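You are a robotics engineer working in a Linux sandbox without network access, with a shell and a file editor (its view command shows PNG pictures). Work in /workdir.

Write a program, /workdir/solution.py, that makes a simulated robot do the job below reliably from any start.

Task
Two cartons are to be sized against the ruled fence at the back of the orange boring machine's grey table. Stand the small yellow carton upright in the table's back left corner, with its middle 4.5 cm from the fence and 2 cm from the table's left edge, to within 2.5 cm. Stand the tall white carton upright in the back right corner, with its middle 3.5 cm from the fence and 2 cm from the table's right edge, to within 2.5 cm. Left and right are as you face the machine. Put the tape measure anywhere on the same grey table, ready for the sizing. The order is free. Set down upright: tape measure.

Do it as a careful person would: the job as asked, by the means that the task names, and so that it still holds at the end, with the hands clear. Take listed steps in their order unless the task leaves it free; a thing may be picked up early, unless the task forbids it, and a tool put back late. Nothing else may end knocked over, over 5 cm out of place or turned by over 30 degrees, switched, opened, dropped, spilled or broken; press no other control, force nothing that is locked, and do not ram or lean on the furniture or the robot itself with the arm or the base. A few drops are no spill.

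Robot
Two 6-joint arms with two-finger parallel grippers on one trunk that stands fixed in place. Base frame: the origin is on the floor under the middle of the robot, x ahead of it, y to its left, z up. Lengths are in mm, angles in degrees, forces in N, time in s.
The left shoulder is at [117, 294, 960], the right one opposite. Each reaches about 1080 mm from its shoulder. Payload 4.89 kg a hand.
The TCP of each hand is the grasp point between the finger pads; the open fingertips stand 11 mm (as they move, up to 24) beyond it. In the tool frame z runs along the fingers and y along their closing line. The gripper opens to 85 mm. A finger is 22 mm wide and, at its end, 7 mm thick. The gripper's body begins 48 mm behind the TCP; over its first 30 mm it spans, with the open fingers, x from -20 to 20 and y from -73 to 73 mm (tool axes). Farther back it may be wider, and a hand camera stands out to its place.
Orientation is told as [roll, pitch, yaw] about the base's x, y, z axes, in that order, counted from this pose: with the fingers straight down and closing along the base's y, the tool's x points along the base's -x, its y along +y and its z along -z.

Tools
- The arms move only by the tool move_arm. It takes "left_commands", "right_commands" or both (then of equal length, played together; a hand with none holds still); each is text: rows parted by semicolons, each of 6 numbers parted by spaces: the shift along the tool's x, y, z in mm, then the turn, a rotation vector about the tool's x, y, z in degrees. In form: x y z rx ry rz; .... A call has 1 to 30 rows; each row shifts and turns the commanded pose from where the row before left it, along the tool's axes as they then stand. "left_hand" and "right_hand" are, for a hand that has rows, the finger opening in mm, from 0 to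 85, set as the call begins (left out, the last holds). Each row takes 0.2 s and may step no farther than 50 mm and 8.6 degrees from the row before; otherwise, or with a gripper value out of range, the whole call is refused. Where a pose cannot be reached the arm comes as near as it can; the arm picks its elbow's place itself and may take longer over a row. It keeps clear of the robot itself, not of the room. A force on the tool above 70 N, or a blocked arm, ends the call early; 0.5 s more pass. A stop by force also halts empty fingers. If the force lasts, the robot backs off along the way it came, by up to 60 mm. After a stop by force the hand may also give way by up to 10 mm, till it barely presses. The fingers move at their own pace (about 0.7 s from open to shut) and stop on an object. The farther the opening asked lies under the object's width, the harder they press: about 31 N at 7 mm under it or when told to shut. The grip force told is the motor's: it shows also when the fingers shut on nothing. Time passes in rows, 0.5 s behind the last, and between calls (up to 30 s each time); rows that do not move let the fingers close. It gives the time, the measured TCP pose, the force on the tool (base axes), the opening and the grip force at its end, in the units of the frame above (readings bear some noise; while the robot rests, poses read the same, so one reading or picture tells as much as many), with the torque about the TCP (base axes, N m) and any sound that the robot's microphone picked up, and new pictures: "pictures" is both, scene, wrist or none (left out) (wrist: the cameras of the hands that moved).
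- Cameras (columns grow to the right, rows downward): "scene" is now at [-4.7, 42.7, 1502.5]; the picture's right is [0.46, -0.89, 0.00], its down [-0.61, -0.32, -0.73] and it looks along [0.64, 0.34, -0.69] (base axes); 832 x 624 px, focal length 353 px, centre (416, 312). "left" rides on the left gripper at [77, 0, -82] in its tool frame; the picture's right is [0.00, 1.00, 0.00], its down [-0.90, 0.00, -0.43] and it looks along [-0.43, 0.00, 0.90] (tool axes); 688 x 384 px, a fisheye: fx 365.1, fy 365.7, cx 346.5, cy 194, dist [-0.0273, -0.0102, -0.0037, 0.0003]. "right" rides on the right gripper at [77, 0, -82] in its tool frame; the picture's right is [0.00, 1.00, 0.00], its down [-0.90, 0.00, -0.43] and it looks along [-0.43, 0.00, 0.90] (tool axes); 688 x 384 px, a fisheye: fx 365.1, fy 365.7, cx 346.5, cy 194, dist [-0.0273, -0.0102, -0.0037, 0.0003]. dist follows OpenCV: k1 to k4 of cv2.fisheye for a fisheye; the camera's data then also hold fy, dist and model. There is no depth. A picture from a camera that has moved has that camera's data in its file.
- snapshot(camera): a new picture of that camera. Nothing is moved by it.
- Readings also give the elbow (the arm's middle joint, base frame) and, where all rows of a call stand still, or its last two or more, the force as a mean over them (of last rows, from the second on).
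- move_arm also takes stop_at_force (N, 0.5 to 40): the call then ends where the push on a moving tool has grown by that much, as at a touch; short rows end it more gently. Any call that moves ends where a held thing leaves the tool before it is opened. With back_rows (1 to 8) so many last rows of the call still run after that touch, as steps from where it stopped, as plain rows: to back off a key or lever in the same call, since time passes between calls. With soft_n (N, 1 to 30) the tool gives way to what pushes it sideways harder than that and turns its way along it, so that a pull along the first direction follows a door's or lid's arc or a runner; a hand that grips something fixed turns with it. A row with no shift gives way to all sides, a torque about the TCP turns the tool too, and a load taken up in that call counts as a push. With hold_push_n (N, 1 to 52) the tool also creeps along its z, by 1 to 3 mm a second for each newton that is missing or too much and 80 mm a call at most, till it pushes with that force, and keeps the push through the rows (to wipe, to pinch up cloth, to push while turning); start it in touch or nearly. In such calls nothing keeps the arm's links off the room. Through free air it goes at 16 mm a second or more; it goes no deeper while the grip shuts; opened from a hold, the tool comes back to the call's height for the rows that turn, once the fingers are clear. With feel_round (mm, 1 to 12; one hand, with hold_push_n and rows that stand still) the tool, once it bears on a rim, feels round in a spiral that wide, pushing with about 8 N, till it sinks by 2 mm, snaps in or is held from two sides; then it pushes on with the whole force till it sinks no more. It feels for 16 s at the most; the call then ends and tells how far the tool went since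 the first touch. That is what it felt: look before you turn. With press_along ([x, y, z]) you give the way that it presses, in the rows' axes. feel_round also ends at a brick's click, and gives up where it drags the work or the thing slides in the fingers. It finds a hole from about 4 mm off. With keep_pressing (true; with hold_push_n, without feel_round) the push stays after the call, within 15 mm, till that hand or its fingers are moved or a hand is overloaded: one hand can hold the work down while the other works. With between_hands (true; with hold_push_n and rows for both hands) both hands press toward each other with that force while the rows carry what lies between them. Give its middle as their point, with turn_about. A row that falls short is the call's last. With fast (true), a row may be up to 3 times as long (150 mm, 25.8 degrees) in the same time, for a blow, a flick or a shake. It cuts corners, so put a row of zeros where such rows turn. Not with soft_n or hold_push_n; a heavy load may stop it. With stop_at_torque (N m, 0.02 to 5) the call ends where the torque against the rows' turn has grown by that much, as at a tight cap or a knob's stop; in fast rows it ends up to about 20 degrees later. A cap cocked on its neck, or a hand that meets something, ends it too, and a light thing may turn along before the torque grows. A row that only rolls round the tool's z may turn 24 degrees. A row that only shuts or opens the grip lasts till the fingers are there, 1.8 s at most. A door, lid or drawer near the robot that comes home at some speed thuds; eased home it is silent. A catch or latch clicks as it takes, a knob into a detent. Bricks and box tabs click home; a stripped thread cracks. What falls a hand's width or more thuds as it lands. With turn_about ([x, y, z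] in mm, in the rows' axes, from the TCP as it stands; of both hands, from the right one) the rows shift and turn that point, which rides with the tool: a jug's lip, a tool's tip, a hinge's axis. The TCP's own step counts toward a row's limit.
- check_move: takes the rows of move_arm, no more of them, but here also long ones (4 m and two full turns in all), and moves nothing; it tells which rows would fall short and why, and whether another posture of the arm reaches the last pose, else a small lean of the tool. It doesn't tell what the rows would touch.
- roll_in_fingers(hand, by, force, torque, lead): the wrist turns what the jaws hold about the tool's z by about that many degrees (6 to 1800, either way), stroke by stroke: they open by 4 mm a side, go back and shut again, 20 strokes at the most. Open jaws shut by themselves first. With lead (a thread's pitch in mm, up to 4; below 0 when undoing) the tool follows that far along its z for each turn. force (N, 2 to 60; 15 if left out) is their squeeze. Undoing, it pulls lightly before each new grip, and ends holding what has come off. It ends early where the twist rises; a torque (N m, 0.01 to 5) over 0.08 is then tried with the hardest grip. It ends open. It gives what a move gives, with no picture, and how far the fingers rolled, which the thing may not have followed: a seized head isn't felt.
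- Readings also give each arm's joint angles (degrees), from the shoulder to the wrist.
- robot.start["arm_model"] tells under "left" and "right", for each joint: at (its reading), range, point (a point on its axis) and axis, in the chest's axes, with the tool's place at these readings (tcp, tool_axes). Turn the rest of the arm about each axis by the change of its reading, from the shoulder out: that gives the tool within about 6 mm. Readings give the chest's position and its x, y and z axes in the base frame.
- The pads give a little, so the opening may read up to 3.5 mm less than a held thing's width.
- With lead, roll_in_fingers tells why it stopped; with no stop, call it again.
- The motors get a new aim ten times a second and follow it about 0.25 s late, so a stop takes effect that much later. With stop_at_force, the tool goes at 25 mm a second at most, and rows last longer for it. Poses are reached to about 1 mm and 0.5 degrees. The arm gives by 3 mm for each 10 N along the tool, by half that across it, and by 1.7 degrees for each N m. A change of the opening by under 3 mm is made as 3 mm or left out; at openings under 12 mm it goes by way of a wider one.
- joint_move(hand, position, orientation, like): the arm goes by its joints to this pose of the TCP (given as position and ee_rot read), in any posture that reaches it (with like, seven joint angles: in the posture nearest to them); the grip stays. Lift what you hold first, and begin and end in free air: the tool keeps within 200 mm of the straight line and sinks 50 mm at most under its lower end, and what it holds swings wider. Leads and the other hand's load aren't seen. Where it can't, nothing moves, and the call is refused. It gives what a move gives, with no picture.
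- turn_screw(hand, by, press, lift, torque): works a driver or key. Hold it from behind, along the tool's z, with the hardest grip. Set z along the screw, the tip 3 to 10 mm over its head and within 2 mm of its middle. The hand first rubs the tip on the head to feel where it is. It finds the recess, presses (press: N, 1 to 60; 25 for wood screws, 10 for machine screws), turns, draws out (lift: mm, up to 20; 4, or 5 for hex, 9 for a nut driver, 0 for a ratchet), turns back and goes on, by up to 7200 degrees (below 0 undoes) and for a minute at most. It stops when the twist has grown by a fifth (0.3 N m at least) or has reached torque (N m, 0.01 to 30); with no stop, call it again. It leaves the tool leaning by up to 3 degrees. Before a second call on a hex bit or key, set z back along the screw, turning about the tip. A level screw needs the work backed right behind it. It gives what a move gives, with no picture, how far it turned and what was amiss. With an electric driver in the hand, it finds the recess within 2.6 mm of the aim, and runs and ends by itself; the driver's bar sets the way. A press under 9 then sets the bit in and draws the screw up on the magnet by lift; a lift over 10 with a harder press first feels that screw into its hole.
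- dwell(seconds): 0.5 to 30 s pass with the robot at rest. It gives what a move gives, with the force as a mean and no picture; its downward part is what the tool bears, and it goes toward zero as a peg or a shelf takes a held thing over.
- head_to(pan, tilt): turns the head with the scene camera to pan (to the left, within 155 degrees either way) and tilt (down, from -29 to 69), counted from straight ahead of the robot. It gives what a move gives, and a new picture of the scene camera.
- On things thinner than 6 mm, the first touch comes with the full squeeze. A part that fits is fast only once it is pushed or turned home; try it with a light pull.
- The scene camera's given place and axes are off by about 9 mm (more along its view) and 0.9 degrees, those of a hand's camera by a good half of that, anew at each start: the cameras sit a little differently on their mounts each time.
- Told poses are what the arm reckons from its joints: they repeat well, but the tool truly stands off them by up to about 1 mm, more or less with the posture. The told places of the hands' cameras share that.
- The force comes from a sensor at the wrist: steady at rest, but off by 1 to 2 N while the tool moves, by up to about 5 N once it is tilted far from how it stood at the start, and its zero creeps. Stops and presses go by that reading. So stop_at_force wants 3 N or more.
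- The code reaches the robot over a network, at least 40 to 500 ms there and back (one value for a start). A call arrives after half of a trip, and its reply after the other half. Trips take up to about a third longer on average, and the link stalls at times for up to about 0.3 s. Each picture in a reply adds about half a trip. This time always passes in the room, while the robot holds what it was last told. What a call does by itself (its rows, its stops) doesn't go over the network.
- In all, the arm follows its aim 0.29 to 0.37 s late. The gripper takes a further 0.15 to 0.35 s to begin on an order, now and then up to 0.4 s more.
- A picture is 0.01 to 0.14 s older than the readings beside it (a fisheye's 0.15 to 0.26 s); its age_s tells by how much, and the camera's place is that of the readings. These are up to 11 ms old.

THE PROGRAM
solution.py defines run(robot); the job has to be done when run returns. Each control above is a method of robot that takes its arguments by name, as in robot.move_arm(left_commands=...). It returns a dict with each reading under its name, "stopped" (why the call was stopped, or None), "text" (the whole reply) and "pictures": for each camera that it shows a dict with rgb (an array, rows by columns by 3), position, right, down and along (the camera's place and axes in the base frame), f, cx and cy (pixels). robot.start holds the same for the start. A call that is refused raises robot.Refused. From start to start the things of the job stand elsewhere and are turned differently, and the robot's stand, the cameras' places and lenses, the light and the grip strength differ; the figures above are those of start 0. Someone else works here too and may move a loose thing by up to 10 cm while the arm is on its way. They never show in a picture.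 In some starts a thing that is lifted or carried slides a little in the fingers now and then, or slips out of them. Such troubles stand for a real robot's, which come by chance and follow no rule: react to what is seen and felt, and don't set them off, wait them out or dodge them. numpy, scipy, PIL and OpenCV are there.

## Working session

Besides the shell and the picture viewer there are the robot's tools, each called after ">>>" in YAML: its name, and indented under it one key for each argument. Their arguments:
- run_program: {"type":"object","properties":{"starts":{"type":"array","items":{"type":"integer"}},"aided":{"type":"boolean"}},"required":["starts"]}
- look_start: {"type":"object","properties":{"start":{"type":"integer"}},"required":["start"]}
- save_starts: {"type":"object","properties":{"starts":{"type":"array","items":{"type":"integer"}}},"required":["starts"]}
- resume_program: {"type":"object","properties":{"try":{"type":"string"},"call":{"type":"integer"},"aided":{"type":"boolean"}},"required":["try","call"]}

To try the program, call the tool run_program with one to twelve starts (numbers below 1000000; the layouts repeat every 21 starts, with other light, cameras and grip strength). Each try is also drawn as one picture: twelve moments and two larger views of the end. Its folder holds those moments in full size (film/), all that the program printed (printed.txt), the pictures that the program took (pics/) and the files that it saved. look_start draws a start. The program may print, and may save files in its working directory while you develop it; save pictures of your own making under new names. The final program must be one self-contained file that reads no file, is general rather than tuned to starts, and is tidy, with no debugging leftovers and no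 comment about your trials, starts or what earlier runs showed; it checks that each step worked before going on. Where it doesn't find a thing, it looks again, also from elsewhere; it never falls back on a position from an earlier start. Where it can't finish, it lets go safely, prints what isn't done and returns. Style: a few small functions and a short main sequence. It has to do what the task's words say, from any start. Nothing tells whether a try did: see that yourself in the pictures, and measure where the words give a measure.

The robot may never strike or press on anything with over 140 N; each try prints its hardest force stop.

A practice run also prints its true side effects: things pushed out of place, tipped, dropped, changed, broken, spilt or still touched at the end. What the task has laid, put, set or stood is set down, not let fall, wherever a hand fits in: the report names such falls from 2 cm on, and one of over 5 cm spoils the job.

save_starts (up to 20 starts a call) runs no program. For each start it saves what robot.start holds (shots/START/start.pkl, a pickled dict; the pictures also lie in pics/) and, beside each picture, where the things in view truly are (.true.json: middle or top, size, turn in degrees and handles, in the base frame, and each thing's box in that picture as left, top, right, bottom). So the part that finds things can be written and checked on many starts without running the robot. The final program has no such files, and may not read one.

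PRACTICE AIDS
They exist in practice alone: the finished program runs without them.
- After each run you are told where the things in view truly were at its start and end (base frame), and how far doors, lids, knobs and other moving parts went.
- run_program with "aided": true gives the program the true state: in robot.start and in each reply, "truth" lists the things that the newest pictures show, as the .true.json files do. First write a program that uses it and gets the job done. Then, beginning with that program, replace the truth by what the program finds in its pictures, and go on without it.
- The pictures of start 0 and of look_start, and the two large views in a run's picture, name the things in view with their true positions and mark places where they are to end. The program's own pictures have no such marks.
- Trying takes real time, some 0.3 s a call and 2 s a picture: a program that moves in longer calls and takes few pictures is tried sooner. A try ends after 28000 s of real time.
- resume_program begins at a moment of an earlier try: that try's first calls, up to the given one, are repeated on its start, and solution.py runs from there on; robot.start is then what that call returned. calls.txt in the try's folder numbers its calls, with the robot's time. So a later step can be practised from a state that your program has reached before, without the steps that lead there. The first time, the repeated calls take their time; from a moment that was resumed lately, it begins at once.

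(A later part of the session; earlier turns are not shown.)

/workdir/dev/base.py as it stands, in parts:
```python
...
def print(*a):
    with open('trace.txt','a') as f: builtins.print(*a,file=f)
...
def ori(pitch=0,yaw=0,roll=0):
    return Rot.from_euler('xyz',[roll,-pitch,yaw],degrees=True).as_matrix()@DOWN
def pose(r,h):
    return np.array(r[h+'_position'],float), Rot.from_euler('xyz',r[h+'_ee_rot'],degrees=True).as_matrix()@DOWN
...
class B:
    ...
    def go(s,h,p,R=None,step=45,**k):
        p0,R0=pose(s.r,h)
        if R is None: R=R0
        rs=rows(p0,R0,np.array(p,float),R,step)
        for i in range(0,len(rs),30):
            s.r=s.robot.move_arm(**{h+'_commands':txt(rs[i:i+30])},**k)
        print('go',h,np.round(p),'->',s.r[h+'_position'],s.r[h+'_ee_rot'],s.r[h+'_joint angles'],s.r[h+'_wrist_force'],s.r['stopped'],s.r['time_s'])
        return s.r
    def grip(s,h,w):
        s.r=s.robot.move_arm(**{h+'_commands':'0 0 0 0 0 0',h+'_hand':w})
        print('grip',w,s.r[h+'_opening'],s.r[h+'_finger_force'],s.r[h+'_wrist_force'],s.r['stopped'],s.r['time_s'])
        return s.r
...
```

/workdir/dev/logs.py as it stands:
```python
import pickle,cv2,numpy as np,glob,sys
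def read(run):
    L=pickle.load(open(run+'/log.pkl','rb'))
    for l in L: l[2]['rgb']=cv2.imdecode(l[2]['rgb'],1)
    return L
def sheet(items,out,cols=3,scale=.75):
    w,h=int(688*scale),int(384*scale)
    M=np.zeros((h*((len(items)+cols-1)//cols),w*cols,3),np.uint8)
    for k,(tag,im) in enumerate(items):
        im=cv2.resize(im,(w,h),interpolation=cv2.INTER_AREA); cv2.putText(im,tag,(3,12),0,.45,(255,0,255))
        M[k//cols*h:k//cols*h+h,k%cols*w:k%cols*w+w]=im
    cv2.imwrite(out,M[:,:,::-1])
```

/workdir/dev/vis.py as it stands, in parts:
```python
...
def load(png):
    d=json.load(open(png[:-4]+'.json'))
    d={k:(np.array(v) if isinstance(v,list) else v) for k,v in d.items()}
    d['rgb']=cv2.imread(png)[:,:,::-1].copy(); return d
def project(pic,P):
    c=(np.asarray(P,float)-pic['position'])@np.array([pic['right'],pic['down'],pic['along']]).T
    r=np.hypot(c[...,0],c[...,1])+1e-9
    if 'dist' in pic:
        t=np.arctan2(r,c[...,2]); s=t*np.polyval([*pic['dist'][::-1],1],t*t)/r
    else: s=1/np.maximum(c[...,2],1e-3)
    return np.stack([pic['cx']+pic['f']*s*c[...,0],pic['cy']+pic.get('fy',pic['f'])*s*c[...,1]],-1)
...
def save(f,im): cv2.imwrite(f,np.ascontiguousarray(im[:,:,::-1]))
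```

```bash
cd /workdir; cat > dev/slip.py <<'EOF'
NAMES={'white':'sash stop box','yellow':'bouillon box','tape':'tape measure'}
def run(robot):
    b=B(robot); T={}
    def upd(r):
        for t in r['truth']: T[t['name']]=t
    upd(robot.start)
    b.go('right',[480,-250,1200],ori())
    b.go('left',[600,450,1250],ori()); upd(robot.snapshot(camera='left'))
    tx,ty,tz=T['hinge borer table']['top']; fx=tx+122
    for n in ('white','tape','yellow'):
        t=T[NAMES[n]]; c=np.array(t['centre'])
        b.go('left',[min(c[0],780)+10,c[1],1100],ori(0),left_hand=85); upd(robot.snapshot(camera='left'))
        t=T[NAMES[n]]; c=np.array(t['centre']); L,W,H=t['size']
        yaw=(t['yaw']+90)%180-90
        pitch={'white':45,'yellow':40,'tape':0}[n]
        R=ori(pitch,yaw); d=ori(0,yaw)@[-1,0,0]
        g=c+d*{'white':-6,'yellow':-8,'tape':0}[n]+[0,0,{'white':50,'yellow':20,'tape':14}[n]]
        b.go('left',g-R[:,2]*70+[0,0,20],R,left_hand=W+34); upd(robot.snapshot(camera='left'))
        b.go('left',g-R[:,2]*50,R); b.go('left',g,R,stop_at_force=8)
        b.grip('left',W-6.5); print('## grip',n,b.r['left_opening'],b.r['left_finger_force'])
        off=R.T@(g-c)
        R2=ori(pitch,0)
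        goal=np.array({'white':[fx-41,ty-280+24,tz+H/2],'yellow':[fx-50,ty+280-22,tz+H/2],'tape':[tx-85,ty-100,tz+H/2]}[n]); p=goal+R2@off
        way=[g+[0,0,z] for z in (20,40,60,90)]; way+=[way[-1]+(p+[0,0,50]-way[-1])*k/6 for k in range(1,7)]
        lost=False
        for k,q in enumerate(way):
            r=b.go('left',q,R if k<4 else R2,step=25); upd(r); t=T[NAMES[n]]; P,Q=pose(r,'left')
            print('##',k,r['time_s'],np.round(t['centre']-(P-Q@off)),t['tilt'],r['left_opening'],r['left_finger_force'],r['left_wrist_force'],r['left_torque'],r['stopped'], [l for l in r['text'].split('\n') if 'sound' in l or 'heard' in l])
            if r['left_opening']<W-4: lost=True; print('## lost',t,list(r.keys())); break
        if not lost:
            b.go('left',p-[0,0,8],R2,step=4,stop_at_force=4)
        b.grip('left',W+25); P,Q=pose(b.r,'left')
        b.go('left',P-Q[:,2]*70,Q,step=25)
        b.go('left',[min(P[0]-100,750),P[1],1110],ori(10),left_hand=85)
EOF
cat dev/base.py dev/slip.py > solution.py
```

```text
(no output)
```

>>> run_program:
  starts: [5,9]
  aided: true

```text
start 5: the program ran to its end; ended at 98 s after 63 calls; force stops 0; side effects: none; picture: runs/006_start5/film.png
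truly, at the start (base frame, mm): bouillon box middle [668.0, 640.0, 896.0], turned 180.0 degrees; hinge borer table top [910.0, 300.0, 900.0], turned -90.0 degrees; sash stop box middle [637.0, 486.0, 927.0], turned 180.0 degrees; tape measure middle [635.0, 321.0, 893.0], turned -141.0 degrees
truly, at the end (base frame, mm): bouillon box middle [856.0, 593.0, 896.0], turned -180.0 degrees; hinge borer table top [910.0, 300.0, 900.0], turned -90.0 degrees; sash stop box middle [991.0, 46.0, 967.0], turned -180.0 degrees; tape measure middle [825.0, 200.0, 933.0], turned -180.0 degrees; hinge borer left fence stop middle [1047.0, 510.0, 921.0], slid to 55.0 (shut 0.0, open 140.0); cherry cleat middle [675.0, -360.0, 907.0], turned -86.0 degrees; hinge borer quill middle [985.0, 300.0, 1140.0], slid to -0.0 (shut 0.0, open 92.0); hinge borer bit middle [985.0, 300.0, 1055.0], turned to 0.0 degrees (shut 0.0, open 360.0); hinge borer power switch middle [909.0, 250.0, 1167.0], turned to -0.0 degrees (shut 0.0, open 50.0); maple cleat middle [675.0, -360.0, 888.0], turned -88.0 degrees; drill press power switch middle [849.0, -345.0, 1262.0], turned to -0.0 degrees (shut 0.0, open 50.0); oak cleat middle [675.0, -360.0, 869.0], turned -90.0 degrees; dowel borer lever middle [1025.0, 910.0, 1102.0], turned to -0.0 degrees (shut 0.0, open 50.0); dowel borer cord middle [1090.0, 734.0, 890.0]
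truly, parts that move: hinge borer power switch turns from 0 (shut) to 50 (open) degrees: -0 at the start, -0 to -0 on the way, -0 at the end; hinge borer quill slides from 0 (shut) to 92 (open) mm: -0 at the start, -0 to -0 on the way, -0 at the end; hinge borer bit turns from 0 (shut) to 360 (open) degrees: 0 at the start, 0 to 0 on the way, 0 at the end; hinge borer left fence stop slides from 0 (shut) to 140 (open) mm: 55 at the start, 55 to 55 on the way, 55 at the end; butt hinges drawer slides from 0 (shut) to 360 (open) mm: 0 at the start, 0 to 0 on the way, 0 at the end; hinge borer lever turns from 0 (shut) to 65 (open) degrees: -0 at the start, -0 to -0 on the way, -0 at the end; hinge borer right fence stop slides from 0 (shut) to 140 (open) mm: 55 at the start, 55 to 55 on the way, 55 at the end; drill press bit turns from 0 (shut) to 360 (open) degrees: 0 at the start, 0 to 0 on the way, 0 at the end

start 9: the program ran to its end; ended at 99 s after 58 calls; force stops 0; side effects: none; picture: runs/006_start9/film.png
truly, at the start (base frame, mm): bouillon box middle [620.0, 253.0, 896.0], turned 180.0 degrees; hinge borer table top [910.0, 250.0, 900.0], turned -90.0 degrees; sash stop box middle [610.0, 34.0, 927.0], turned 180.0 degrees; tape measure middle [630.0, 165.0, 893.0], turned -49.0 degrees; hinge borer power switch middle [909.0, 200.0, 1167.0], turned to -0.0 degrees (shut 0.0, open 50.0)
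truly, at the end (base frame, mm): bouillon box middle [984.0, 509.0, 936.0], turned 180.0 degrees; hinge borer table top [910.0, 250.0, 900.0], turned -90.0 degrees; sash stop box middle [615.0, 36.0, 927.0], turned 179.0 degrees; tape measure middle [825.0, 150.0, 933.0], turned 0.0 degrees; hinge borer quill middle [985.0, 250.0, 1140.0], slid to -0.0 (shut 0.0, open 92.0); hinge borer power switch middle [909.0, 200.0, 1167.0], turned to -0.0 degrees (shut 0.0, open 50.0); hinge borer bit middle [985.0, 250.0, 1055.0], turned to 0.0 degrees (shut 0.0, open 360.0); hinge borer left fence stop middle [1047.0, 460.0, 921.0], slid to 55.0 (shut 0.0, open 140.0); cherry cleat middle [675.0, -410.0, 907.0], turned -86.0 degrees; drill press power switch middle [849.0, -395.0, 1262.0], turned to -0.0 degrees (shut 0.0, open 50.0); maple cleat middle [675.0, -410.0, 888.0], turned -88.0 degrees; oak cleat middle [675.0, -410.0, 869.0], turned -90.0 degrees; dowel borer cord middle [1090.0, 684.0, 890.0]; dowel borer lever middle [1025.0, 860.0, 1102.0], turned to -0.0 degrees (shut 0.0, open 50.0)
truly, parts that move: hinge borer power switch turns from 0 (shut) to 50 (open) degrees: -0 at the start, -0 to -0 on the way, -0 at the end; drill press power switch turns from 0 (shut) to 50 (open) degrees: -0 at the start, -0 to -0 on the way, -0 at the end; hinge borer quill slides from 0 (shut) to 92 (open) mm: -0 at the start, -0 to -0 on the way, -0 at the end; hinge borer bit turns from 0 (shut) to 360 (open) degrees: 0 at the start, 0 to 0 on the way, 0 at the end; hinge borer right fence stop slides from 0 (shut) to 140 (open) mm: 55 at the start, 55 to 55 on the way, 55 at the end; butt hinges drawer slides from 0 (shut) to 360 (open) mm: 0 at the start, 0 to 0 on the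 way, 0 at the end; hinge borer lever turns from 0 (shut) to 65 (open) degrees: -0 at the start, -0 to -0 on the way, -0 at the end; hinge borer left fence stop slides from 0 (shut) to 140 (open) mm: 55 at the start, 55 to 55 on the way, 55 at the end
```

```bash
cd /workdir; for s in 5 9; do echo S$s; grep "^##" runs/006_start$s/trace.txt | sed 's/ None \[\]//; s/^## //' | awk '/grip|lost|stop/{print; next} {k=$0; sub(/^[^\[]*/,"",k); if(NR%3==0||$1==9) print}' | cut -c1-330; done
```

```text
S5
grip white 36.4 30.5
1 16.7 [1. 0. 1.] 0 36.4 30.2 [1.5, 2.8, -0.2] [-0.26, 0.21, -0.27]
4 20.6 [ 0. -0.  1.] 0 36.4 30.6 [1.4, 3.3, -0.1] [-0.34, 0.22, -0.3]
7 25.6 [0. 1. 2.] 0 36.4 31.0 [1.2, 3.1, -0.5] [-0.3, 0.17, -0.28]
9 29.2 [-0.  0.  1.] 0 36.4 30.8 [1.3, 3.4, 0.1] [-0.32, 0.23, -0.31]
grip tape 32.0 18.5
2 52.4 [-0. -0.  1.] 0 32.0 18.4 [0.2, -0.1, -2.6] [0.02, 0.03, -0.01]
5 56.6 [-0. -0.  1.] 1 32.0 18.8 [0.3, 0.4, -2.6] [-0.06, 0.04, 0.0]
8 60.4 [-1.  0.  0.] 0 32.0 18.5 [0.1, 0.0, -2.7] [-0.01, 0.01, 0.0]
9 61.8 [-1. -0.  0.] 0 32.0 18.6 [0.1, 0.1, -2.6] [-0.02, 0.01, -0.02]
grip yellow 23.6 17.8
0 84.3 [ 0.  0. -1.] 1 23.6 18.0 [1.3, 2.2, -0.3] [-0.24, 0.21, -0.19]
3 87.7 [ 0.  0. -0.] 0 23.6 18.6 [1.5, 2.6, -0.5] [-0.27, 0.21, -0.23]
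6 91.9 [1. 0. 0.] 0 23.6 18.3 [1.5, 2.9, 0.2] [-0.3, 0.26, -0.25]
7 93.3 [-21.   7. -90.] 0 17.7 0.0 [1.4, 2.3, 0.6] [-0.25, 0.21, -0.21] stopped in row 3 (left hand): the held thing left the tool; the commanded pose is now the measured one ['heard: thud']
lost {'name': 'bouillon box', 'centre': [856.0, 593.0, 896.0], 'size': [88.0, 24.0, 72.0], 'yaw': -180.0, 'tilt': 0, 'foot_top_z': [860.0, 932.0]} ['stopped', 'text', 'time_s', 'left_position', 'left_ee_rot', 'left_wrist_force', 'left_torque', 'left_opening', 'left_finger_force', 'left_joint angles', 'left_elbow', 'right_positio
S9
grip white 36.0 28.0
1 21.9 [  2.  -1. -19.] 0 33.8 17.7 [-1.9, -0.9, -3.4] [0.09, -0.39, 0.05]
2 23.5 [  5.   1. -60.] 1 25.2 0.1 [-1.6, -0.6, -2.3] [0.06, -0.33, 0.03] stopped in row 1 (left hand): the held thing left the tool; the commanded pose is now the measured one []
lost {'name': 'sash stop box', 'centre': [615.0, 35.0, 928.0], 'size': [70.0, 35.0, 135.0], 'yaw': 179.0, 'tilt': 1, 'foot_top_z': [860.0, 995.0]} ['stopped', 'text', 'time_s', 'left_position', 'left_ee_rot', 'left_wrist_force', 'left_torque', 'left_opening', 'left_finger_force', 'left_joint angles', 'left_elbow', 'right_positio
grip tape 32.0 19.9
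2 43.4 [-0. -0.  1.] 1 32.0 19.9 [-0.1, 0.5, -3.1] [-0.07, -0.03, 0.0]
5 48.6 [-0.  0.  1.] 0 32.0 19.8 [-0.3, 0.4, -2.6] [-0.06, -0.06, -0.01]
8 52.7 [ 0. -0.  1.] 1 32.0 19.7 [-0.6, -0.1, -2.2] [0.02, -0.09, -0.01]
9 54.1 [-0. -0.  1.] 0 32.0 20.3 [-0.7, 0.2, -2.5] [-0.03, -0.13, -0.03]
grip yellow 23.8 17.3
0 75.6 [ 1. -0.  0.] 0 23.8 17.1 [-2.2, -0.6, -3.1] [0.06, -0.36, 0.01]
3 79.6 [ 1. -0.  0.] 0 23.8 16.9 [-1.6, -0.5, -2.9] [0.06, -0.3, 0.0]
6 84.4 [0. 0. 0.] 0 23.8 17.1 [-2.4, -0.8, -2.9] [0.07, -0.36, 0.01]
9 89.1 [1. 0. 0.] 0 23.8 16.8 [-2.3, -0.7, -2.6] [0.04, -0.33, 0.03]
```

```bash
cd /workdir/dev; cat > faces.py <<'EOF'
from logs import *; from vis import project,save
from scipy.spatial.transform import Rotation as Rot
import glob
runs=sorted(glob.glob('../runs/00[45]_*'))
Ls=[read(r) for r in runs]
out=[]
for name in ('tape measure','bouillon box','sash stop box'):
    row=[]
    for ax,sg,ua,va in ((1,1,0,2),(1,-1,0,2),(2,1,0,1),(0,1,1,2),(0,-1,1,2)):
        best=None
        for L in Ls:
            for tag,cam,pic,tr,rd in L:
                for t in tr:
                    if t['name']!=name or t['tilt']>2 or tag.split()[-1] in('grip','at','lifted','carried','down','open'): continue
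                    R=Rot.from_euler('z',t['yaw'],degrees=True).as_matrix(); s=np.array(t['size'])
                    c=t['centre']+R[:,ax]*sg*s[ax]/2; v=pic['position']-c; d=np.linalg.norm(v)
                    cs=np.array([c+R[:,ua]*a*s[ua]/2+R[:,va]*b*s[va]/2 for a in(-1,1) for b in(-1,1)])
                    uv=project(pic,cs)
                    if cam=='scene' or (uv<0).any() or (uv[:,0]>687).any() or (uv[:,1]>(380 if abs(uv[:,0]-345).max()<100 else 260)).any(): continue
                    q=(v@R[:,ax]*sg/d)/d
                    if best is None or q>best[0]: best=(q,pic,c,R)
        q,pic,c,R=best
        H=75 if name[0]=='s' else 50
        U,V=np.meshgrid(np.arange(-50,50,1/3),np.arange(H,-H,-1/3))
        uv=project(pic,c+U[...,None]*R[:,ua]+V[...,None]*R[:,va]).astype(np.float32)
        im=cv2.remap(pic['rgb'],uv[...,0],uv[...,1],cv2.INTER_CUBIC)
        for u in range(-40,50,10):
            for v in range(-70,80,10): cv2.circle(im,(150+3*u,3*H-3*v),1,(0,255,0),-1)
        cv2.putText(im,'xyz'[ax]+'+-'[sg<0],(5,15),0,.6,(255,0,255)); row.append(im)
    out.append(np.hstack(row))
save('/tmp/a.png',np.vstack(out))
EOF
python3 faces.py
```

```text
(no output)
```

View /tmp/a.png

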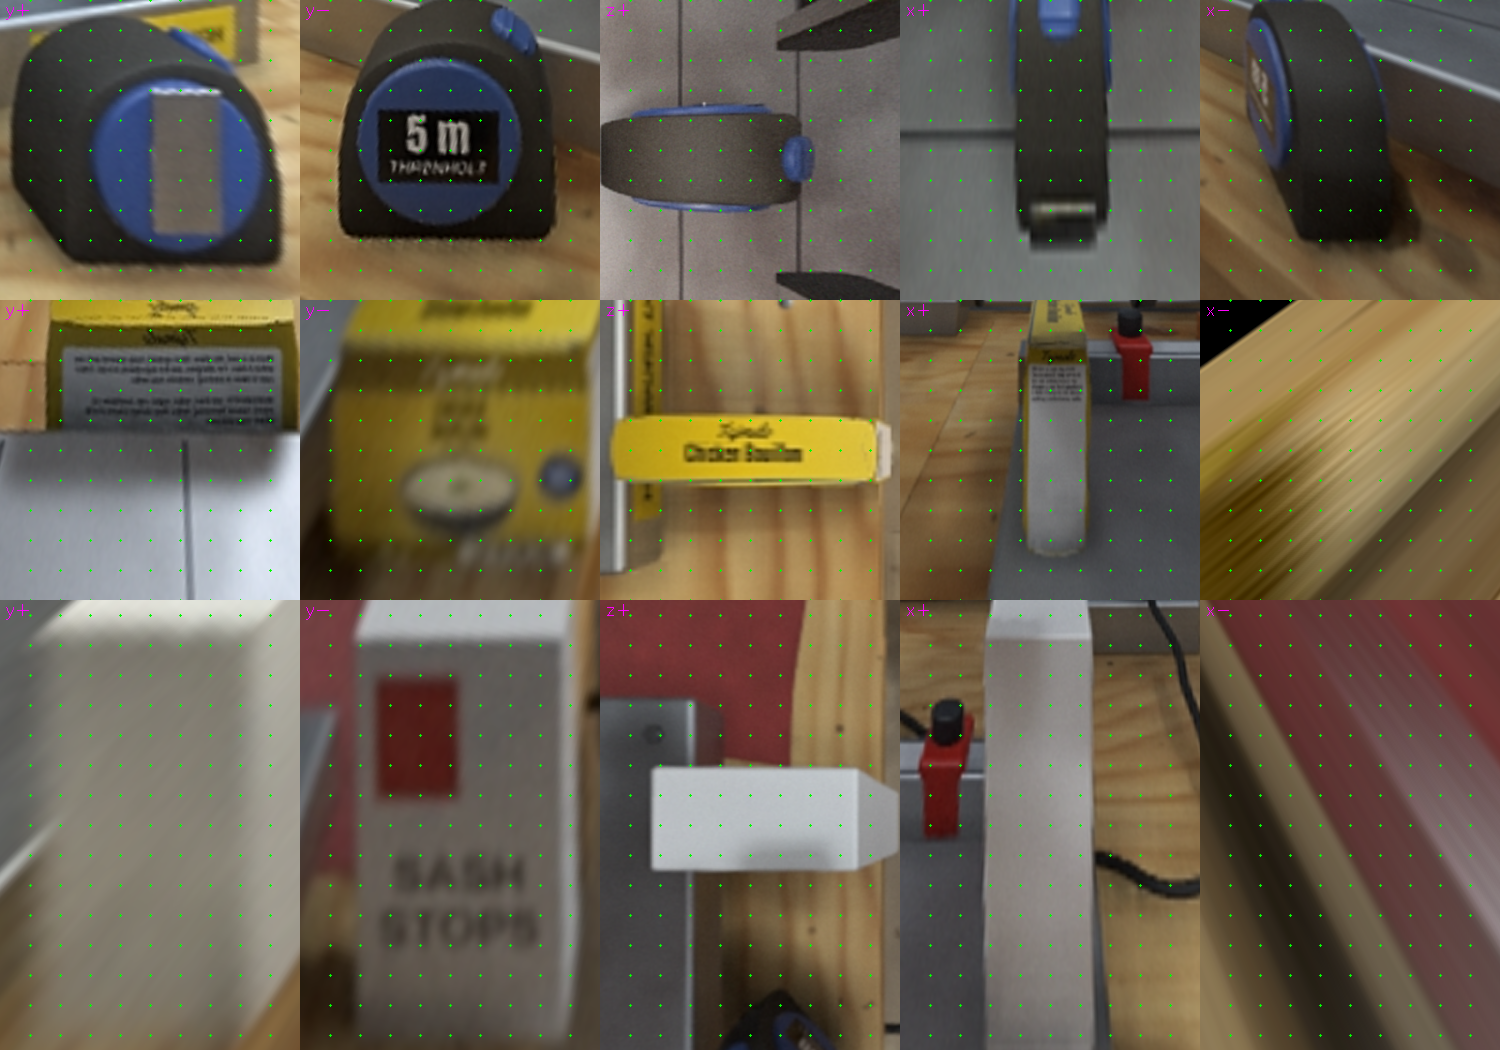

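```bash
cd /workdir/dev; cat > colours.py <<'EOF'
from logs import *; from vis import project,save,load
from scipy.spatial.transform import Rotation as Rot
import glob,json,collections
items=[]
for r in sorted(glob.glob('../runs/00[45]_*')):
    items+=[(p,tr) for tag,cam,p,tr,rd in read(r) if cam=='left' and tag.split()[-1] in('survey','top','table','pre','after')]
for s in range(20):
    for c in ('left','right'):
        items.append((load(f'../shots/{s}/pics/000_{c}.png'),json.load(open(f'../shots/{s}/pics/000_{c}.true.json'))['things']))
S=collections.defaultdict(list)
for p,tr in items:
    hsv=cv2.cvtColor(cv2.GaussianBlur(p['rgb'],(0,0),1).astype(np.float32)/255,cv2.COLOR_RGB2HSV)
    def add(k,P):
        uv=project(p,np.array(P,float)).round().astype(int)
        ok=(uv[:,0]>40)&(uv[:,0]<648)&(uv[:,1]>=0)&(uv[:,1]<255)
        if ok.all(): S[k].append(np.median(hsv[uv[:,1],uv[:,0]],0))
    for t in tr:
        if t['name']=='hinge borer table':
            x,y,z=t['top']
            for a in(-200,-70,50):
                for b in(-230,0,230): add('table',[[x+a,y+b,z]])
            for a,b in((0,330),(-260,500),(80,400),(60,-340),(-320,350),(-150,400),(-325,-300)): add('wood',[[x+a+i,y+b+j,860] for i in(-8,0,8) for j in(-8,0,8)])
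        if 'size' not in t or 'centre' not in t or t['tilt']>2: continue
        R=Rot.from_euler('z',t['yaw'],degrees=True).as_matrix(); c=np.array(t['centre']); W=lambda q:c+np.array(q,float)@R.T
        def face(k,n,q):
            v=p['position']-W(q[0]);
            if v@R@n/np.linalg.norm(v)>.4: add(k,W(q))
        if t['name'][:4]=='boui':
            face('ytop',[0,0,1],[[-32,0,36],[30,0,36],[-27,0,36]]); face('yfront',[0,-1,0],[[-28,-12,5],[28,-12,10],[25,-12,0]]); face('yback',[0,1,0],[[0,12,0],[10,12,-10],[-10,12,0]]); face('yend',[1,0,0],[[44,0,0],[44,0,-10],[44,0,-15]])
        if t['name'][:4]=='sash':
            face('wtop',[0,0,1],[[-20,0,67],[20,0,67],[0,0,67]]); face('wside',[0,1,0],[[0,17,0],[0,17,30],[0,17,-30]]); face('wend',[1,0,0],[[35,0,0],[35,0,30],[35,0,-30]]); face('red',[0,-1,0],[[-11,-17,30]])
        if t['name'][:4]=='tape':
            face('ttop',[0,0,1],[[-10,0,33],[0,0,33],[5,0,32]]); face('tblue',[0,-1,0],[[0,-16,20],[-5,-16,19],[0,-16,-18]]);face('tblue',[0,1,0],[[-18,16,0],[19,16,0],[-18,16,-5]])
np.set_printoptions(precision=2,suppress=True,linewidth=200)
for k,v in sorted(S.items()):
    v=np.array(v); v[:,0]=(v[:,0]+60)%360-60; q=np.percentile(v,[2,10,50,90,98],axis=0).T; print('%-7s%4d'%(k,len(v)),'H',q[0].round(),'S',q[1],'V',q[2])
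EOF
python3 colours.py
```

```text
red      14 H [ 3.  4.  6.  9. 10.] S [0.46 0.59 0.66 0.73 0.76] V [0.32 0.34 0.43 0.52 0.57]
table   402 H [  0.  12. 137. 220. 240.] S [0.01 0.02 0.05 0.14 0.18] V [0.28 0.34 0.43 0.58 0.7 ]
tblue    18 H [ 93. 223. 224. 230. 233.] S [0.19 0.28 0.45 0.54 0.58] V [0.25 0.3  0.38 0.52 0.62]
ttop     72 H [ 26.  30.  34. 116. 189.] S [0.02 0.04 0.13 0.2  0.29] V [0.16 0.19 0.25 0.33 0.36]
wend     22 H [ 16.  26.  34. 224. 240.] S [0.01 0.02 0.09 0.13 0.14] V [0.5  0.54 0.62 0.73 0.92]
wood    297 H [ 31.  32.  34.  38. 200.] S [0.04 0.41 0.52 0.57 0.61] V [0.37 0.51 0.67 0.81 0.92]
wside     1 H [30. 30. 30. 30. 30.] S [0.14 0.14 0.14 0.14 0.14] V [0.56 0.56 0.56 0.56 0.56]
wtop     21 H [  6.  26.  48. 207. 225.] S [0.01 0.03 0.05 0.09 0.11] V [0.77 0.84 0.9  0.98 1.  ]
yback    24 H [-4. 25. 31. 37. 42.] S [0.04 0.05 0.2  0.28 0.33] V [0.22 0.37 0.48 0.56 0.64]
yend     31 H [  0.  15.  32.  48. 225.] S [0.   0.02 0.08 0.17 0.24] V [0.47 0.53 0.64 0.89 1.  ]
yfront    1 H [47. 47. 47. 47. 47.] S [0.78 0.78 0.78 0.78 0.78] V [0.54 0.54 0.54 0.54 0.54]
ytop     41 H [44. 46. 49. 51. 52.] S [0.62 0.7  0.8  0.87 0.87] V [0.51 0.56 0.73 0.81 0.94]
```

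```bash
cd /workdir/dev; cat > see.py <<'EOF'
from collections import namedtuple

import cv2
import numpy as np
from scipy.spatial.transform import Rotation

X, Y, Z = np.eye(3)
BENCH_Z, TABLE_Z = 860.0, 900.0
TABLE_DEPTH, TABLE_WIDTH = 360.0, 560.0

Pose = namedtuple("Pose", "p R")
Model = namedtuple("Model", "name size points normals colours edges edge_normals")
YELLOW, BLUE, RED, PALE, WHITE, DARK, GREY, WARM = range(8)


def turn(axis, degrees):
    return Rotation.from_rotvec(np.multiply.outer(degrees, axis), degrees=True).as_matrix()


def ramp(value, zero, one):
    return np.clip((value - zero) / (one - zero), 0, 1)


def prism(name, outline, thickness, paint, step=9):
    """Sample the faces and edges of an (x, z) outline that is drawn out along y."""
    corners = np.insert(np.array(outline, float), 1, 0, axis=1)
    sides = np.roll(corners, -1, 0) - corners
    outward = np.cross(Y, sides) / np.linalg.norm(sides, axis=1)[:, None]
    size = np.ptp(corners, axis=0) + thickness * Y

    def spread(length):
        count = max(round(length / step), 1)
        return (np.arange(count) + 0.5) / count

    faces = [(size * [a - 0.5, s / 2, b - 0.5], s * Y) for s in (-1, 1) for a in spread(size[0]) for b in spread(size[2])]
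    faces = [(p, n) for p, n in faces if (np.sum((p - corners) * outward, 1) < -2).all()]
    edges = []
    for corner, side, normal, before in zip(corners, sides, outward, np.roll(outward, 1, 0)):
        along = [corner + a * side for a in spread(np.linalg.norm(side))]
        across = [(b - 0.5) * thickness * Y for b in spread(thickness)]
        faces += [(a + b, normal) for a in along for b in across]
        edges += [(a + s * thickness / 2 * Y, side / len(along), normal, s * Y) for a in along for s in (-1, 1)]
        edges += [(corner + b, thickness * Y / len(across), normal, before) for b in across]
    points, normals = np.float32(faces).transpose(1, 0, 2)
    middle, span, *edge_normals = np.float32(edges).transpose(1, 0, 2)
    colours = np.array([paint(*p, n) for p, n in faces])
    return Model(name, size, points, normals, colours, (middle - span / 2, middle + span / 2), edge_normals)


def box(length, height):
    return np.array([(-1, -1), (-1, 1), (1, 1), (1, -1)]) * (length / 2, height / 2)


def paint_white(x, y, z, normal):
    return RED if normal[1] < -0.5 and -25 < x < 3 and 14 < z < 54 else WHITE


def paint_yellow(x, y, z, normal):
    if normal[1] < -0.5:
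        return PALE if abs(x - 4) < 15 and abs(z + 15) < 7 else YELLOW
    return YELLOW if z > 25 else PALE


def paint_tape(x, y, z, normal):
    if abs(normal[1]) < 0.5:
        return BLUE if abs(y) < 4 and x > 14 and z > 14 else DARK
    label = abs(x + 3) < 20 and abs(z) < 12 if y < 0 else abs(x - 3) < 11
    return (GREY if label else BLUE) if np.hypot(x + 1, z - 1) < 26 else DARK


TAPE_OUTLINE = [(-36, -33.5), (-35, 3), (-30, 19), (-17, 30), (-2, 33.5), (14, 30), (27, 20), (34, 4), (36, -33.5)]
WHITE_CARTON = prism("white carton", box(70, 135), 35, paint_white)
YELLOW_CARTON = prism("yellow carton", box(88, 72), 24, paint_yellow)
TAPE_MEASURE = prism("tape measure", TAPE_OUTLINE, 32, paint_tape)


class View:
    """A hand camera's picture, as maps of colour classes and of edge directions."""

    def __init__(self, picture):
        self.lens = picture
        self.eye = np.array(picture["position"], float)
        self.axes = np.array([picture[k] for k in ("right", "down", "along")], float)
        rgb = cv2.GaussianBlur(np.float32(picture["rgb"]) / 255, (0, 0), 1)
        hue, sat, val = cv2.split(cv2.cvtColor(rgb, cv2.COLOR_RGB2HSV))
        hue = (hue + 60) % 360 - 60
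        grey = ramp(sat, 0.40, 0.27)
        self.brightness = val * grey
        self.colours = np.dstack([
            ramp(abs(hue - 56), 17, 12) * ramp(sat, 0.45, 0.6),
            ramp(abs(hue - 225), 35, 25) * ramp(sat, 0.22, 0.35),
            ramp(abs(hue), 18, 13) * ramp(sat, 0.35, 0.5),
            grey * ramp(val, 0.2, 0.35),
            grey * ramp(val, 0.2, 0.8),
            ramp(val, 0.45, 0.28),
            grey,
            ramp(abs(hue - 15), 45, 35) * (1 - grey)])
        tone = np.log(rgb + 0.1)
        slope = (cv2.Sobel(tone, -1, 0, 1) - 1j * cv2.Sobel(tone, -1, 1, 0)) / 8
        edge = (slope ** 2).mean(2) / ((abs(slope) ** 2).mean(2) + 0.04 ** 2)
        self.maps = np.dstack([2 * self.colours - 1, edge.real, edge.imag]).astype(np.float32)
        self.blurred = {0: self.maps}

    def pixels(self, points):
        """Where base-frame points show, as column + row * 1j."""
        x, y, z = np.moveaxis(np.float32(points - self.eye) @ np.float32(self.axes.T), -1, 0)
        radius = np.hypot(x, y) + 1e-6
        angle = np.arctan2(radius, z)
        scale = angle * np.polyval(np.float32([*self.lens["dist"][::-1], 1]), angle ** 2) / radius
        return self.lens["cx"] + self.lens["f"] * scale * x + 1j * (self.lens["cy"] + self.lens["fy"] * scale * y)

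    def read(self, pixels, layer, blur=0):
        """A map's values at pixels; zero outside the picture."""
        if blur not in self.blurred:
            self.blurred[blur] = cv2.GaussianBlur(self.maps, (0, 0), blur)
        rows, columns = np.rint(pixels.imag).astype(int), np.rint(pixels.real).astype(int)
        height, width = self.maps.shape[:2]
        r, c = rows.clip(0, height - 1), columns.clip(0, width - 1)
        return self.blurred[blur][r, c, layer] * ((r == rows) & (c == columns))

    def edge_match(self, a, b, blur=0):
        """How well the picture's edges follow the short lines from a to b, and the lines' lengths."""
        a, b = self.pixels(a), self.pixels(b)
        edge = self.read((a + b) / 2, -2, blur) + 1j * self.read((a + b) / 2, -1, blur)
        length = abs(b - a) + 1e-6
        return (edge.conj() * ((b - a) / length) ** 2).real, length


def match(view, model, poses, blur=0):
    """How well each pose of the model explains the picture: about 0 for nothing, near 1 at best."""
    def place(points):
        return points @ poses.R.transpose(0, 2, 1) + poses.p[:, None]

    eye = np.einsum("hji,hj->hi", poses.R, view.eye - poses.p)

    def facing(points, normals):
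        return eye @ normals.T - np.sum(points * normals, 1)

    area = facing(model.points, model.normals).clip(0)
    colour = view.read(view.pixels(place(model.points)), model.colours, blur)
    one, other = (facing(model.edges[0], n) > 0 for n in model.edge_normals)
    sharp = np.sum(np.prod(model.edge_normals, 0), 1) < 0.5
    edge, length = view.edge_match(*map(place, model.edges), blur)
    length *= (one ^ other) + 0.4 * (one & other & sharp)
    return 0.4 * (colour * area).sum(1) / area.sum(1) + 0.6 * (edge * length).sum(1) / length.sum(1)


def climb(score, start, steps, rounds=14):
    """Maximise score over parameter vectors by sampling round the best so far in shrinking steps."""
    random = np.random.default_rng(0)
    best = np.array(start, float)
    for shrink in np.geomspace(1, 0.08, rounds):
        trials = best + shrink * np.multiply(steps, random.normal(size=(60, len(best))))
        best = trials[np.argsort(-score(trials))[:6]].mean(0)
    return best, score(best[None])[0]
EOF
cat > ev1.py <<'EOF'
from see import *; from logs import read; import glob,pickle,collections,time
M={'sash stop box':WHITE_CARTON,'bouillon box':YELLOW_CARTON,'tape measure':TAPE_MEASURE}
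N={'white':'sash stop box','yellow':'bouillon box','tape':'tape measure'}
print([ (len(m.points),len(m.edges[0])) for m in M.values()])
np.set_printoptions(precision=1,suppress=True,linewidth=200)
S=collections.defaultdict(list)
for r in sorted(glob.glob('../runs/00[45]_*')):
    for tag,cam,p,tr,rd in read(r):
        if cam!='left' or tag.split()[-1] not in('survey','top','pre','after','back'): continue
        v=View(p)
        for t in tr:
            if t['name'] not in M or (tag!='survey' and N[tag.split()[0]]!=t['name']): continue
            m=M[t['name']]; c=np.array(t['centre'])
            def sc(q,blur=0): return match(v,m,Pose(c+q*[1,1,0],turn(Z,t['yaw']+q[:,2])),blur)
            q,s=climb(lambda q:sc(q,2),[0,0,0],[4,4,4],6); q,s=climb(sc,q,[2,2,2])
            S[m.name,tag.split()[-1]].append([*q,s*100])
for k,v in sorted(S.items()):
    v=np.array(v); print(k,'mean',v.mean(0),'sd',v.std(0),'max',abs(v[:,:3]).max(0),'min score',v[:,3].min().round())
EOF
time python3 ev1.py
```

```text
[(184, 108), (108, 84), (112, 92)]
('tape measure', 'after') mean [ 0.6 -0.4 -1.  54.3] sd [ 4.1  3.3  4.8 14.2] max [7.4 8.  8.4] min score 17.0
('tape measure', 'back') mean [ 0.2 -1.1 -1.8 45.3] sd [ 3.2  2.7  3.  17.1] max [4.7 5.7 5.1] min score 0.0
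('tape measure', 'pre') mean [ 1.5  0.8 -0.4 54. ] sd [2.4 2.5 4.4 4. ] max [4.7 3.9 5.7] min score 48.0
('tape measure', 'survey') mean [ 2.7 -0.6  0.6 47.2] sd [ 5.8  6.2  5.8 12.6] max [15.   9.8 10.6] min score 30.0
('tape measure', 'top') mean [ 4.5 -0.1 -1.  45.1] sd [3.  5.5 1.8 7.6] max [10.2  9.6  4.9] min score 25.0
('white carton', 'after') mean [-0.3 -0.7 -1.8 37.9] sd [5.5 3.2 4.8 8.9] max [8.3 5.7 7.6] min score 25.0
('white carton', 'back') mean [-2.8 -2.  -0.3 13.9] sd [2.3 2.6 5.2 9.2] max [4.9 8.  8.5] min score -3.0
('white carton', 'pre') mean [-1.1  1.   2.2 33.7] sd [5.6 3.  5.6 9.2] max [8.  5.5 7.8] min score 17.0
('white carton', 'survey') mean [-1.3 -0.1  2.7 34.6] sd [ 2.8  6.8  3.4 13.6] max [ 5.5 11.1  8.9] min score 14.0
('white carton', 'top') mean [-1.6 -1.  -0.1 53. ] sd [3.1 3.  0.3 4.1] max [6.5 5.1 0.7] min score 45.0
('yellow carton', 'after') mean [-13.2  -0.2  -1.1  32.8] sd [3.5 4.7 0.9 4.7] max [17.   8.6  2.5] min score 27.0
('yellow carton', 'back') mean [-8.7  0.  -0.3 35.9] sd [4.4 4.  3.  3.9] max [17.5  7.1  4.6] min score 28.0
('yellow carton', 'pre') mean [-2.3 -0.9 -1.2 31.1] sd [5.1 4.2 2.2 3.6] max [15.5  8.5  4.3] min score 26.0
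('yellow carton', 'survey') mean [-1.1 -0.9 -2.1 18.6] sd [ 6.2  6.9  5.1 18.2] max [11.  17.7 15.1] min score -9.0
('yellow carton', 'top') mean [0.3 0.7 0.5 6.2] sd [6.5 4.7 2.4 7. ] max [13.8  8.3  7.3] min score -13.0
real	0m9.828s
user	0m9.513s
sys	0m0.402s
```

```bash
cd /workdir/dev; sed -i 's/outward = np.cross(Y, sides)/outward = np.cross(sides, Y)/' see.py; time python3 ev1.py
```

```text
[(424, 108), (268, 84), (206, 92)]
('tape measure', 'after') mean [ 0.2 -0.1 -0.6 71.8] sd [ 3.4  3.7  0.9 21.9] max [6.8 8.1 2.1] min score 12.0
('tape measure', 'back') mean [ 0.2 -0.1 -0.5 66.6] sd [ 3.1  3.3  1.2 25. ] max [5.  6.7 3.3] min score 0.0
('tape measure', 'pre') mean [ 0.9  0.5 -0.1 75.5] sd [3.6 3.4 1.1 6.1] max [6.3 7.4 2. ] min score 65.0
('tape measure', 'survey') mean [-1.2 -1.1  0.3 67. ] sd [3.  6.9 1.7 7.4] max [4.4 9.9 3.8] min score 54.0
('tape measure', 'top') mean [-1.2  0.7  0.1 63.3] sd [3.9 4.1 1.5 5.9] max [5.9 7.  2.9] min score 48.0
('white carton', 'after') mean [ 0.7  0.1 -0.  57. ] sd [5.  3.5 0.6 6.8] max [8.8 6.1 1.1] min score 47.0
('white carton', 'back') mean [ 1.9 -0.9 -1.8 27.1] sd [ 3.3  3.2  2.  10.1] max [8.4 4.9 4.4] min score 7.0
('white carton', 'pre') mean [ 0.4 -0.6 -0.6 49.6] sd [4.7 3.7 0.7 9.2] max [7.4 6.6 2.2] min score 36.0
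('white carton', 'survey') mean [-1.2 -1.2 -0.3 61.2] sd [ 2.6  6.7  0.7 10.6] max [ 4.2 12.7  1.5] min score 41.0
('white carton', 'top') mean [-0.9 -0.7  0.1 86.5] sd [3.3 3.8 0.3 5.2] max [6.5 6.7 0.6] min score 78.0
('yellow carton', 'after') mean [-0.4 -0.4 -0.1 67.4] sd [5.  3.7 0.3 6.2] max [8.1 6.8 0.6] min score 60.0
('yellow carton', 'back') mean [ 5.6 -1.7 -2.6 47.6] sd [5.3 3.6 0.7 8.4] max [11.7  8.1  3.7] min score 39.0
('yellow carton', 'pre') mean [ 3.7 -1.  -0.5 57.9] sd [5.1 3.3 0.9 8.8] max [9.6 6.6 1.9] min score 47.0
('yellow carton', 'survey') mean [-1.7 -1.  -0.4 57.3] sd [3.6 4.5 1.1 9.3] max [6.1 9.7 2. ] min score 43.0
('yellow carton', 'top') mean [-1.  -0.4 -0.2 72.6] sd [4.2 3.8 0.5 7.3] max [6.2 7.4 0.9] min score 59.0
real	0m10.029s
user	0m9.987s
sys	0m0.280s
```

```bash
cd /workdir/dev; python3 - <<'EOF'
s=open('see.py').read()
s=s[:s.index('def climb')]
s=s.replace("TABLE_DEPTH, TABLE_WIDTH = 360.0, 560.0","TABLE_DEPTH, TABLE_WIDTH = 360.0, 560.0")
s+='''def climb(score, start, steps, rounds=12, samples=60):
    """Maximise score over parameter vectors by sampling round the best ones so far."""
    random = np.random.default_rng(0)
    best, spread = np.array(start, float), np.diag(np.square(steps))
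    for _ in range(rounds):
        trials = random.multivariate_normal(best, spread, samples)
        elite = trials[np.argsort(-score(trials))[:samples // 6]]
        spread = 0.4 * spread + 0.6 * (elite - best).T @ (elite - best) / len(elite)
        best = elite.mean(0)
    return best, score(best[None])[0]
'''
open('see.py','w').write(s)
EOF
cat > calib_run.py <<'EOF'
LOG=[]
def run(robot):
    b=B(robot); T={}
    def snap(tag,c='left'):
        r=robot.snapshot(camera=c)
        for t in r['truth']: T[t['name']]=t
        p=dict(r['pictures'][c]); p['rgb']=cv2.imencode('.png',p['rgb'])[1]
        LOG.append((tag,c,p,r['truth'],{k:v for k,v in b.r.items() if k not in('pictures','truth','text','arm_model')}))
    b.go('right',[420,-330,1200],ori())
    b.go('left',[600,380,1250],ori()); snap('survey')
    tx,ty,tz=T['hinge borer table']['top']; f=tx-235
    b.go('left',[f+40,ty+100,1150],ori(0,-70)); snap('c1')
    b.go('left',[f+40,ty,1190],ori(5,0)); snap('c2')
    b.go('left',[f+40,ty-100,1150],ori(0,70)); snap('c3')
    b.go('left',[f+110,ty-200,1090],ori(15,0)); snap('c4')
    b.go('left',[f+110,ty+200,1090],ori(15,0)); snap('c5')
    for n in ('sash stop box','tape measure','bouillon box'):
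        c=T[n]['centre']; p=float(np.clip((c[0]-700)/10,0,30)); R=ori(p)
        b.go('left',np.array(c)-R@[-.43*300+77,0,.9*300-82],R); snap(n+' top')
    pickle.dump(LOG,open('log.pkl','wb'))
EOF
cat base.py calib_run.py > ../solution.py
```

```text
(no output)
```

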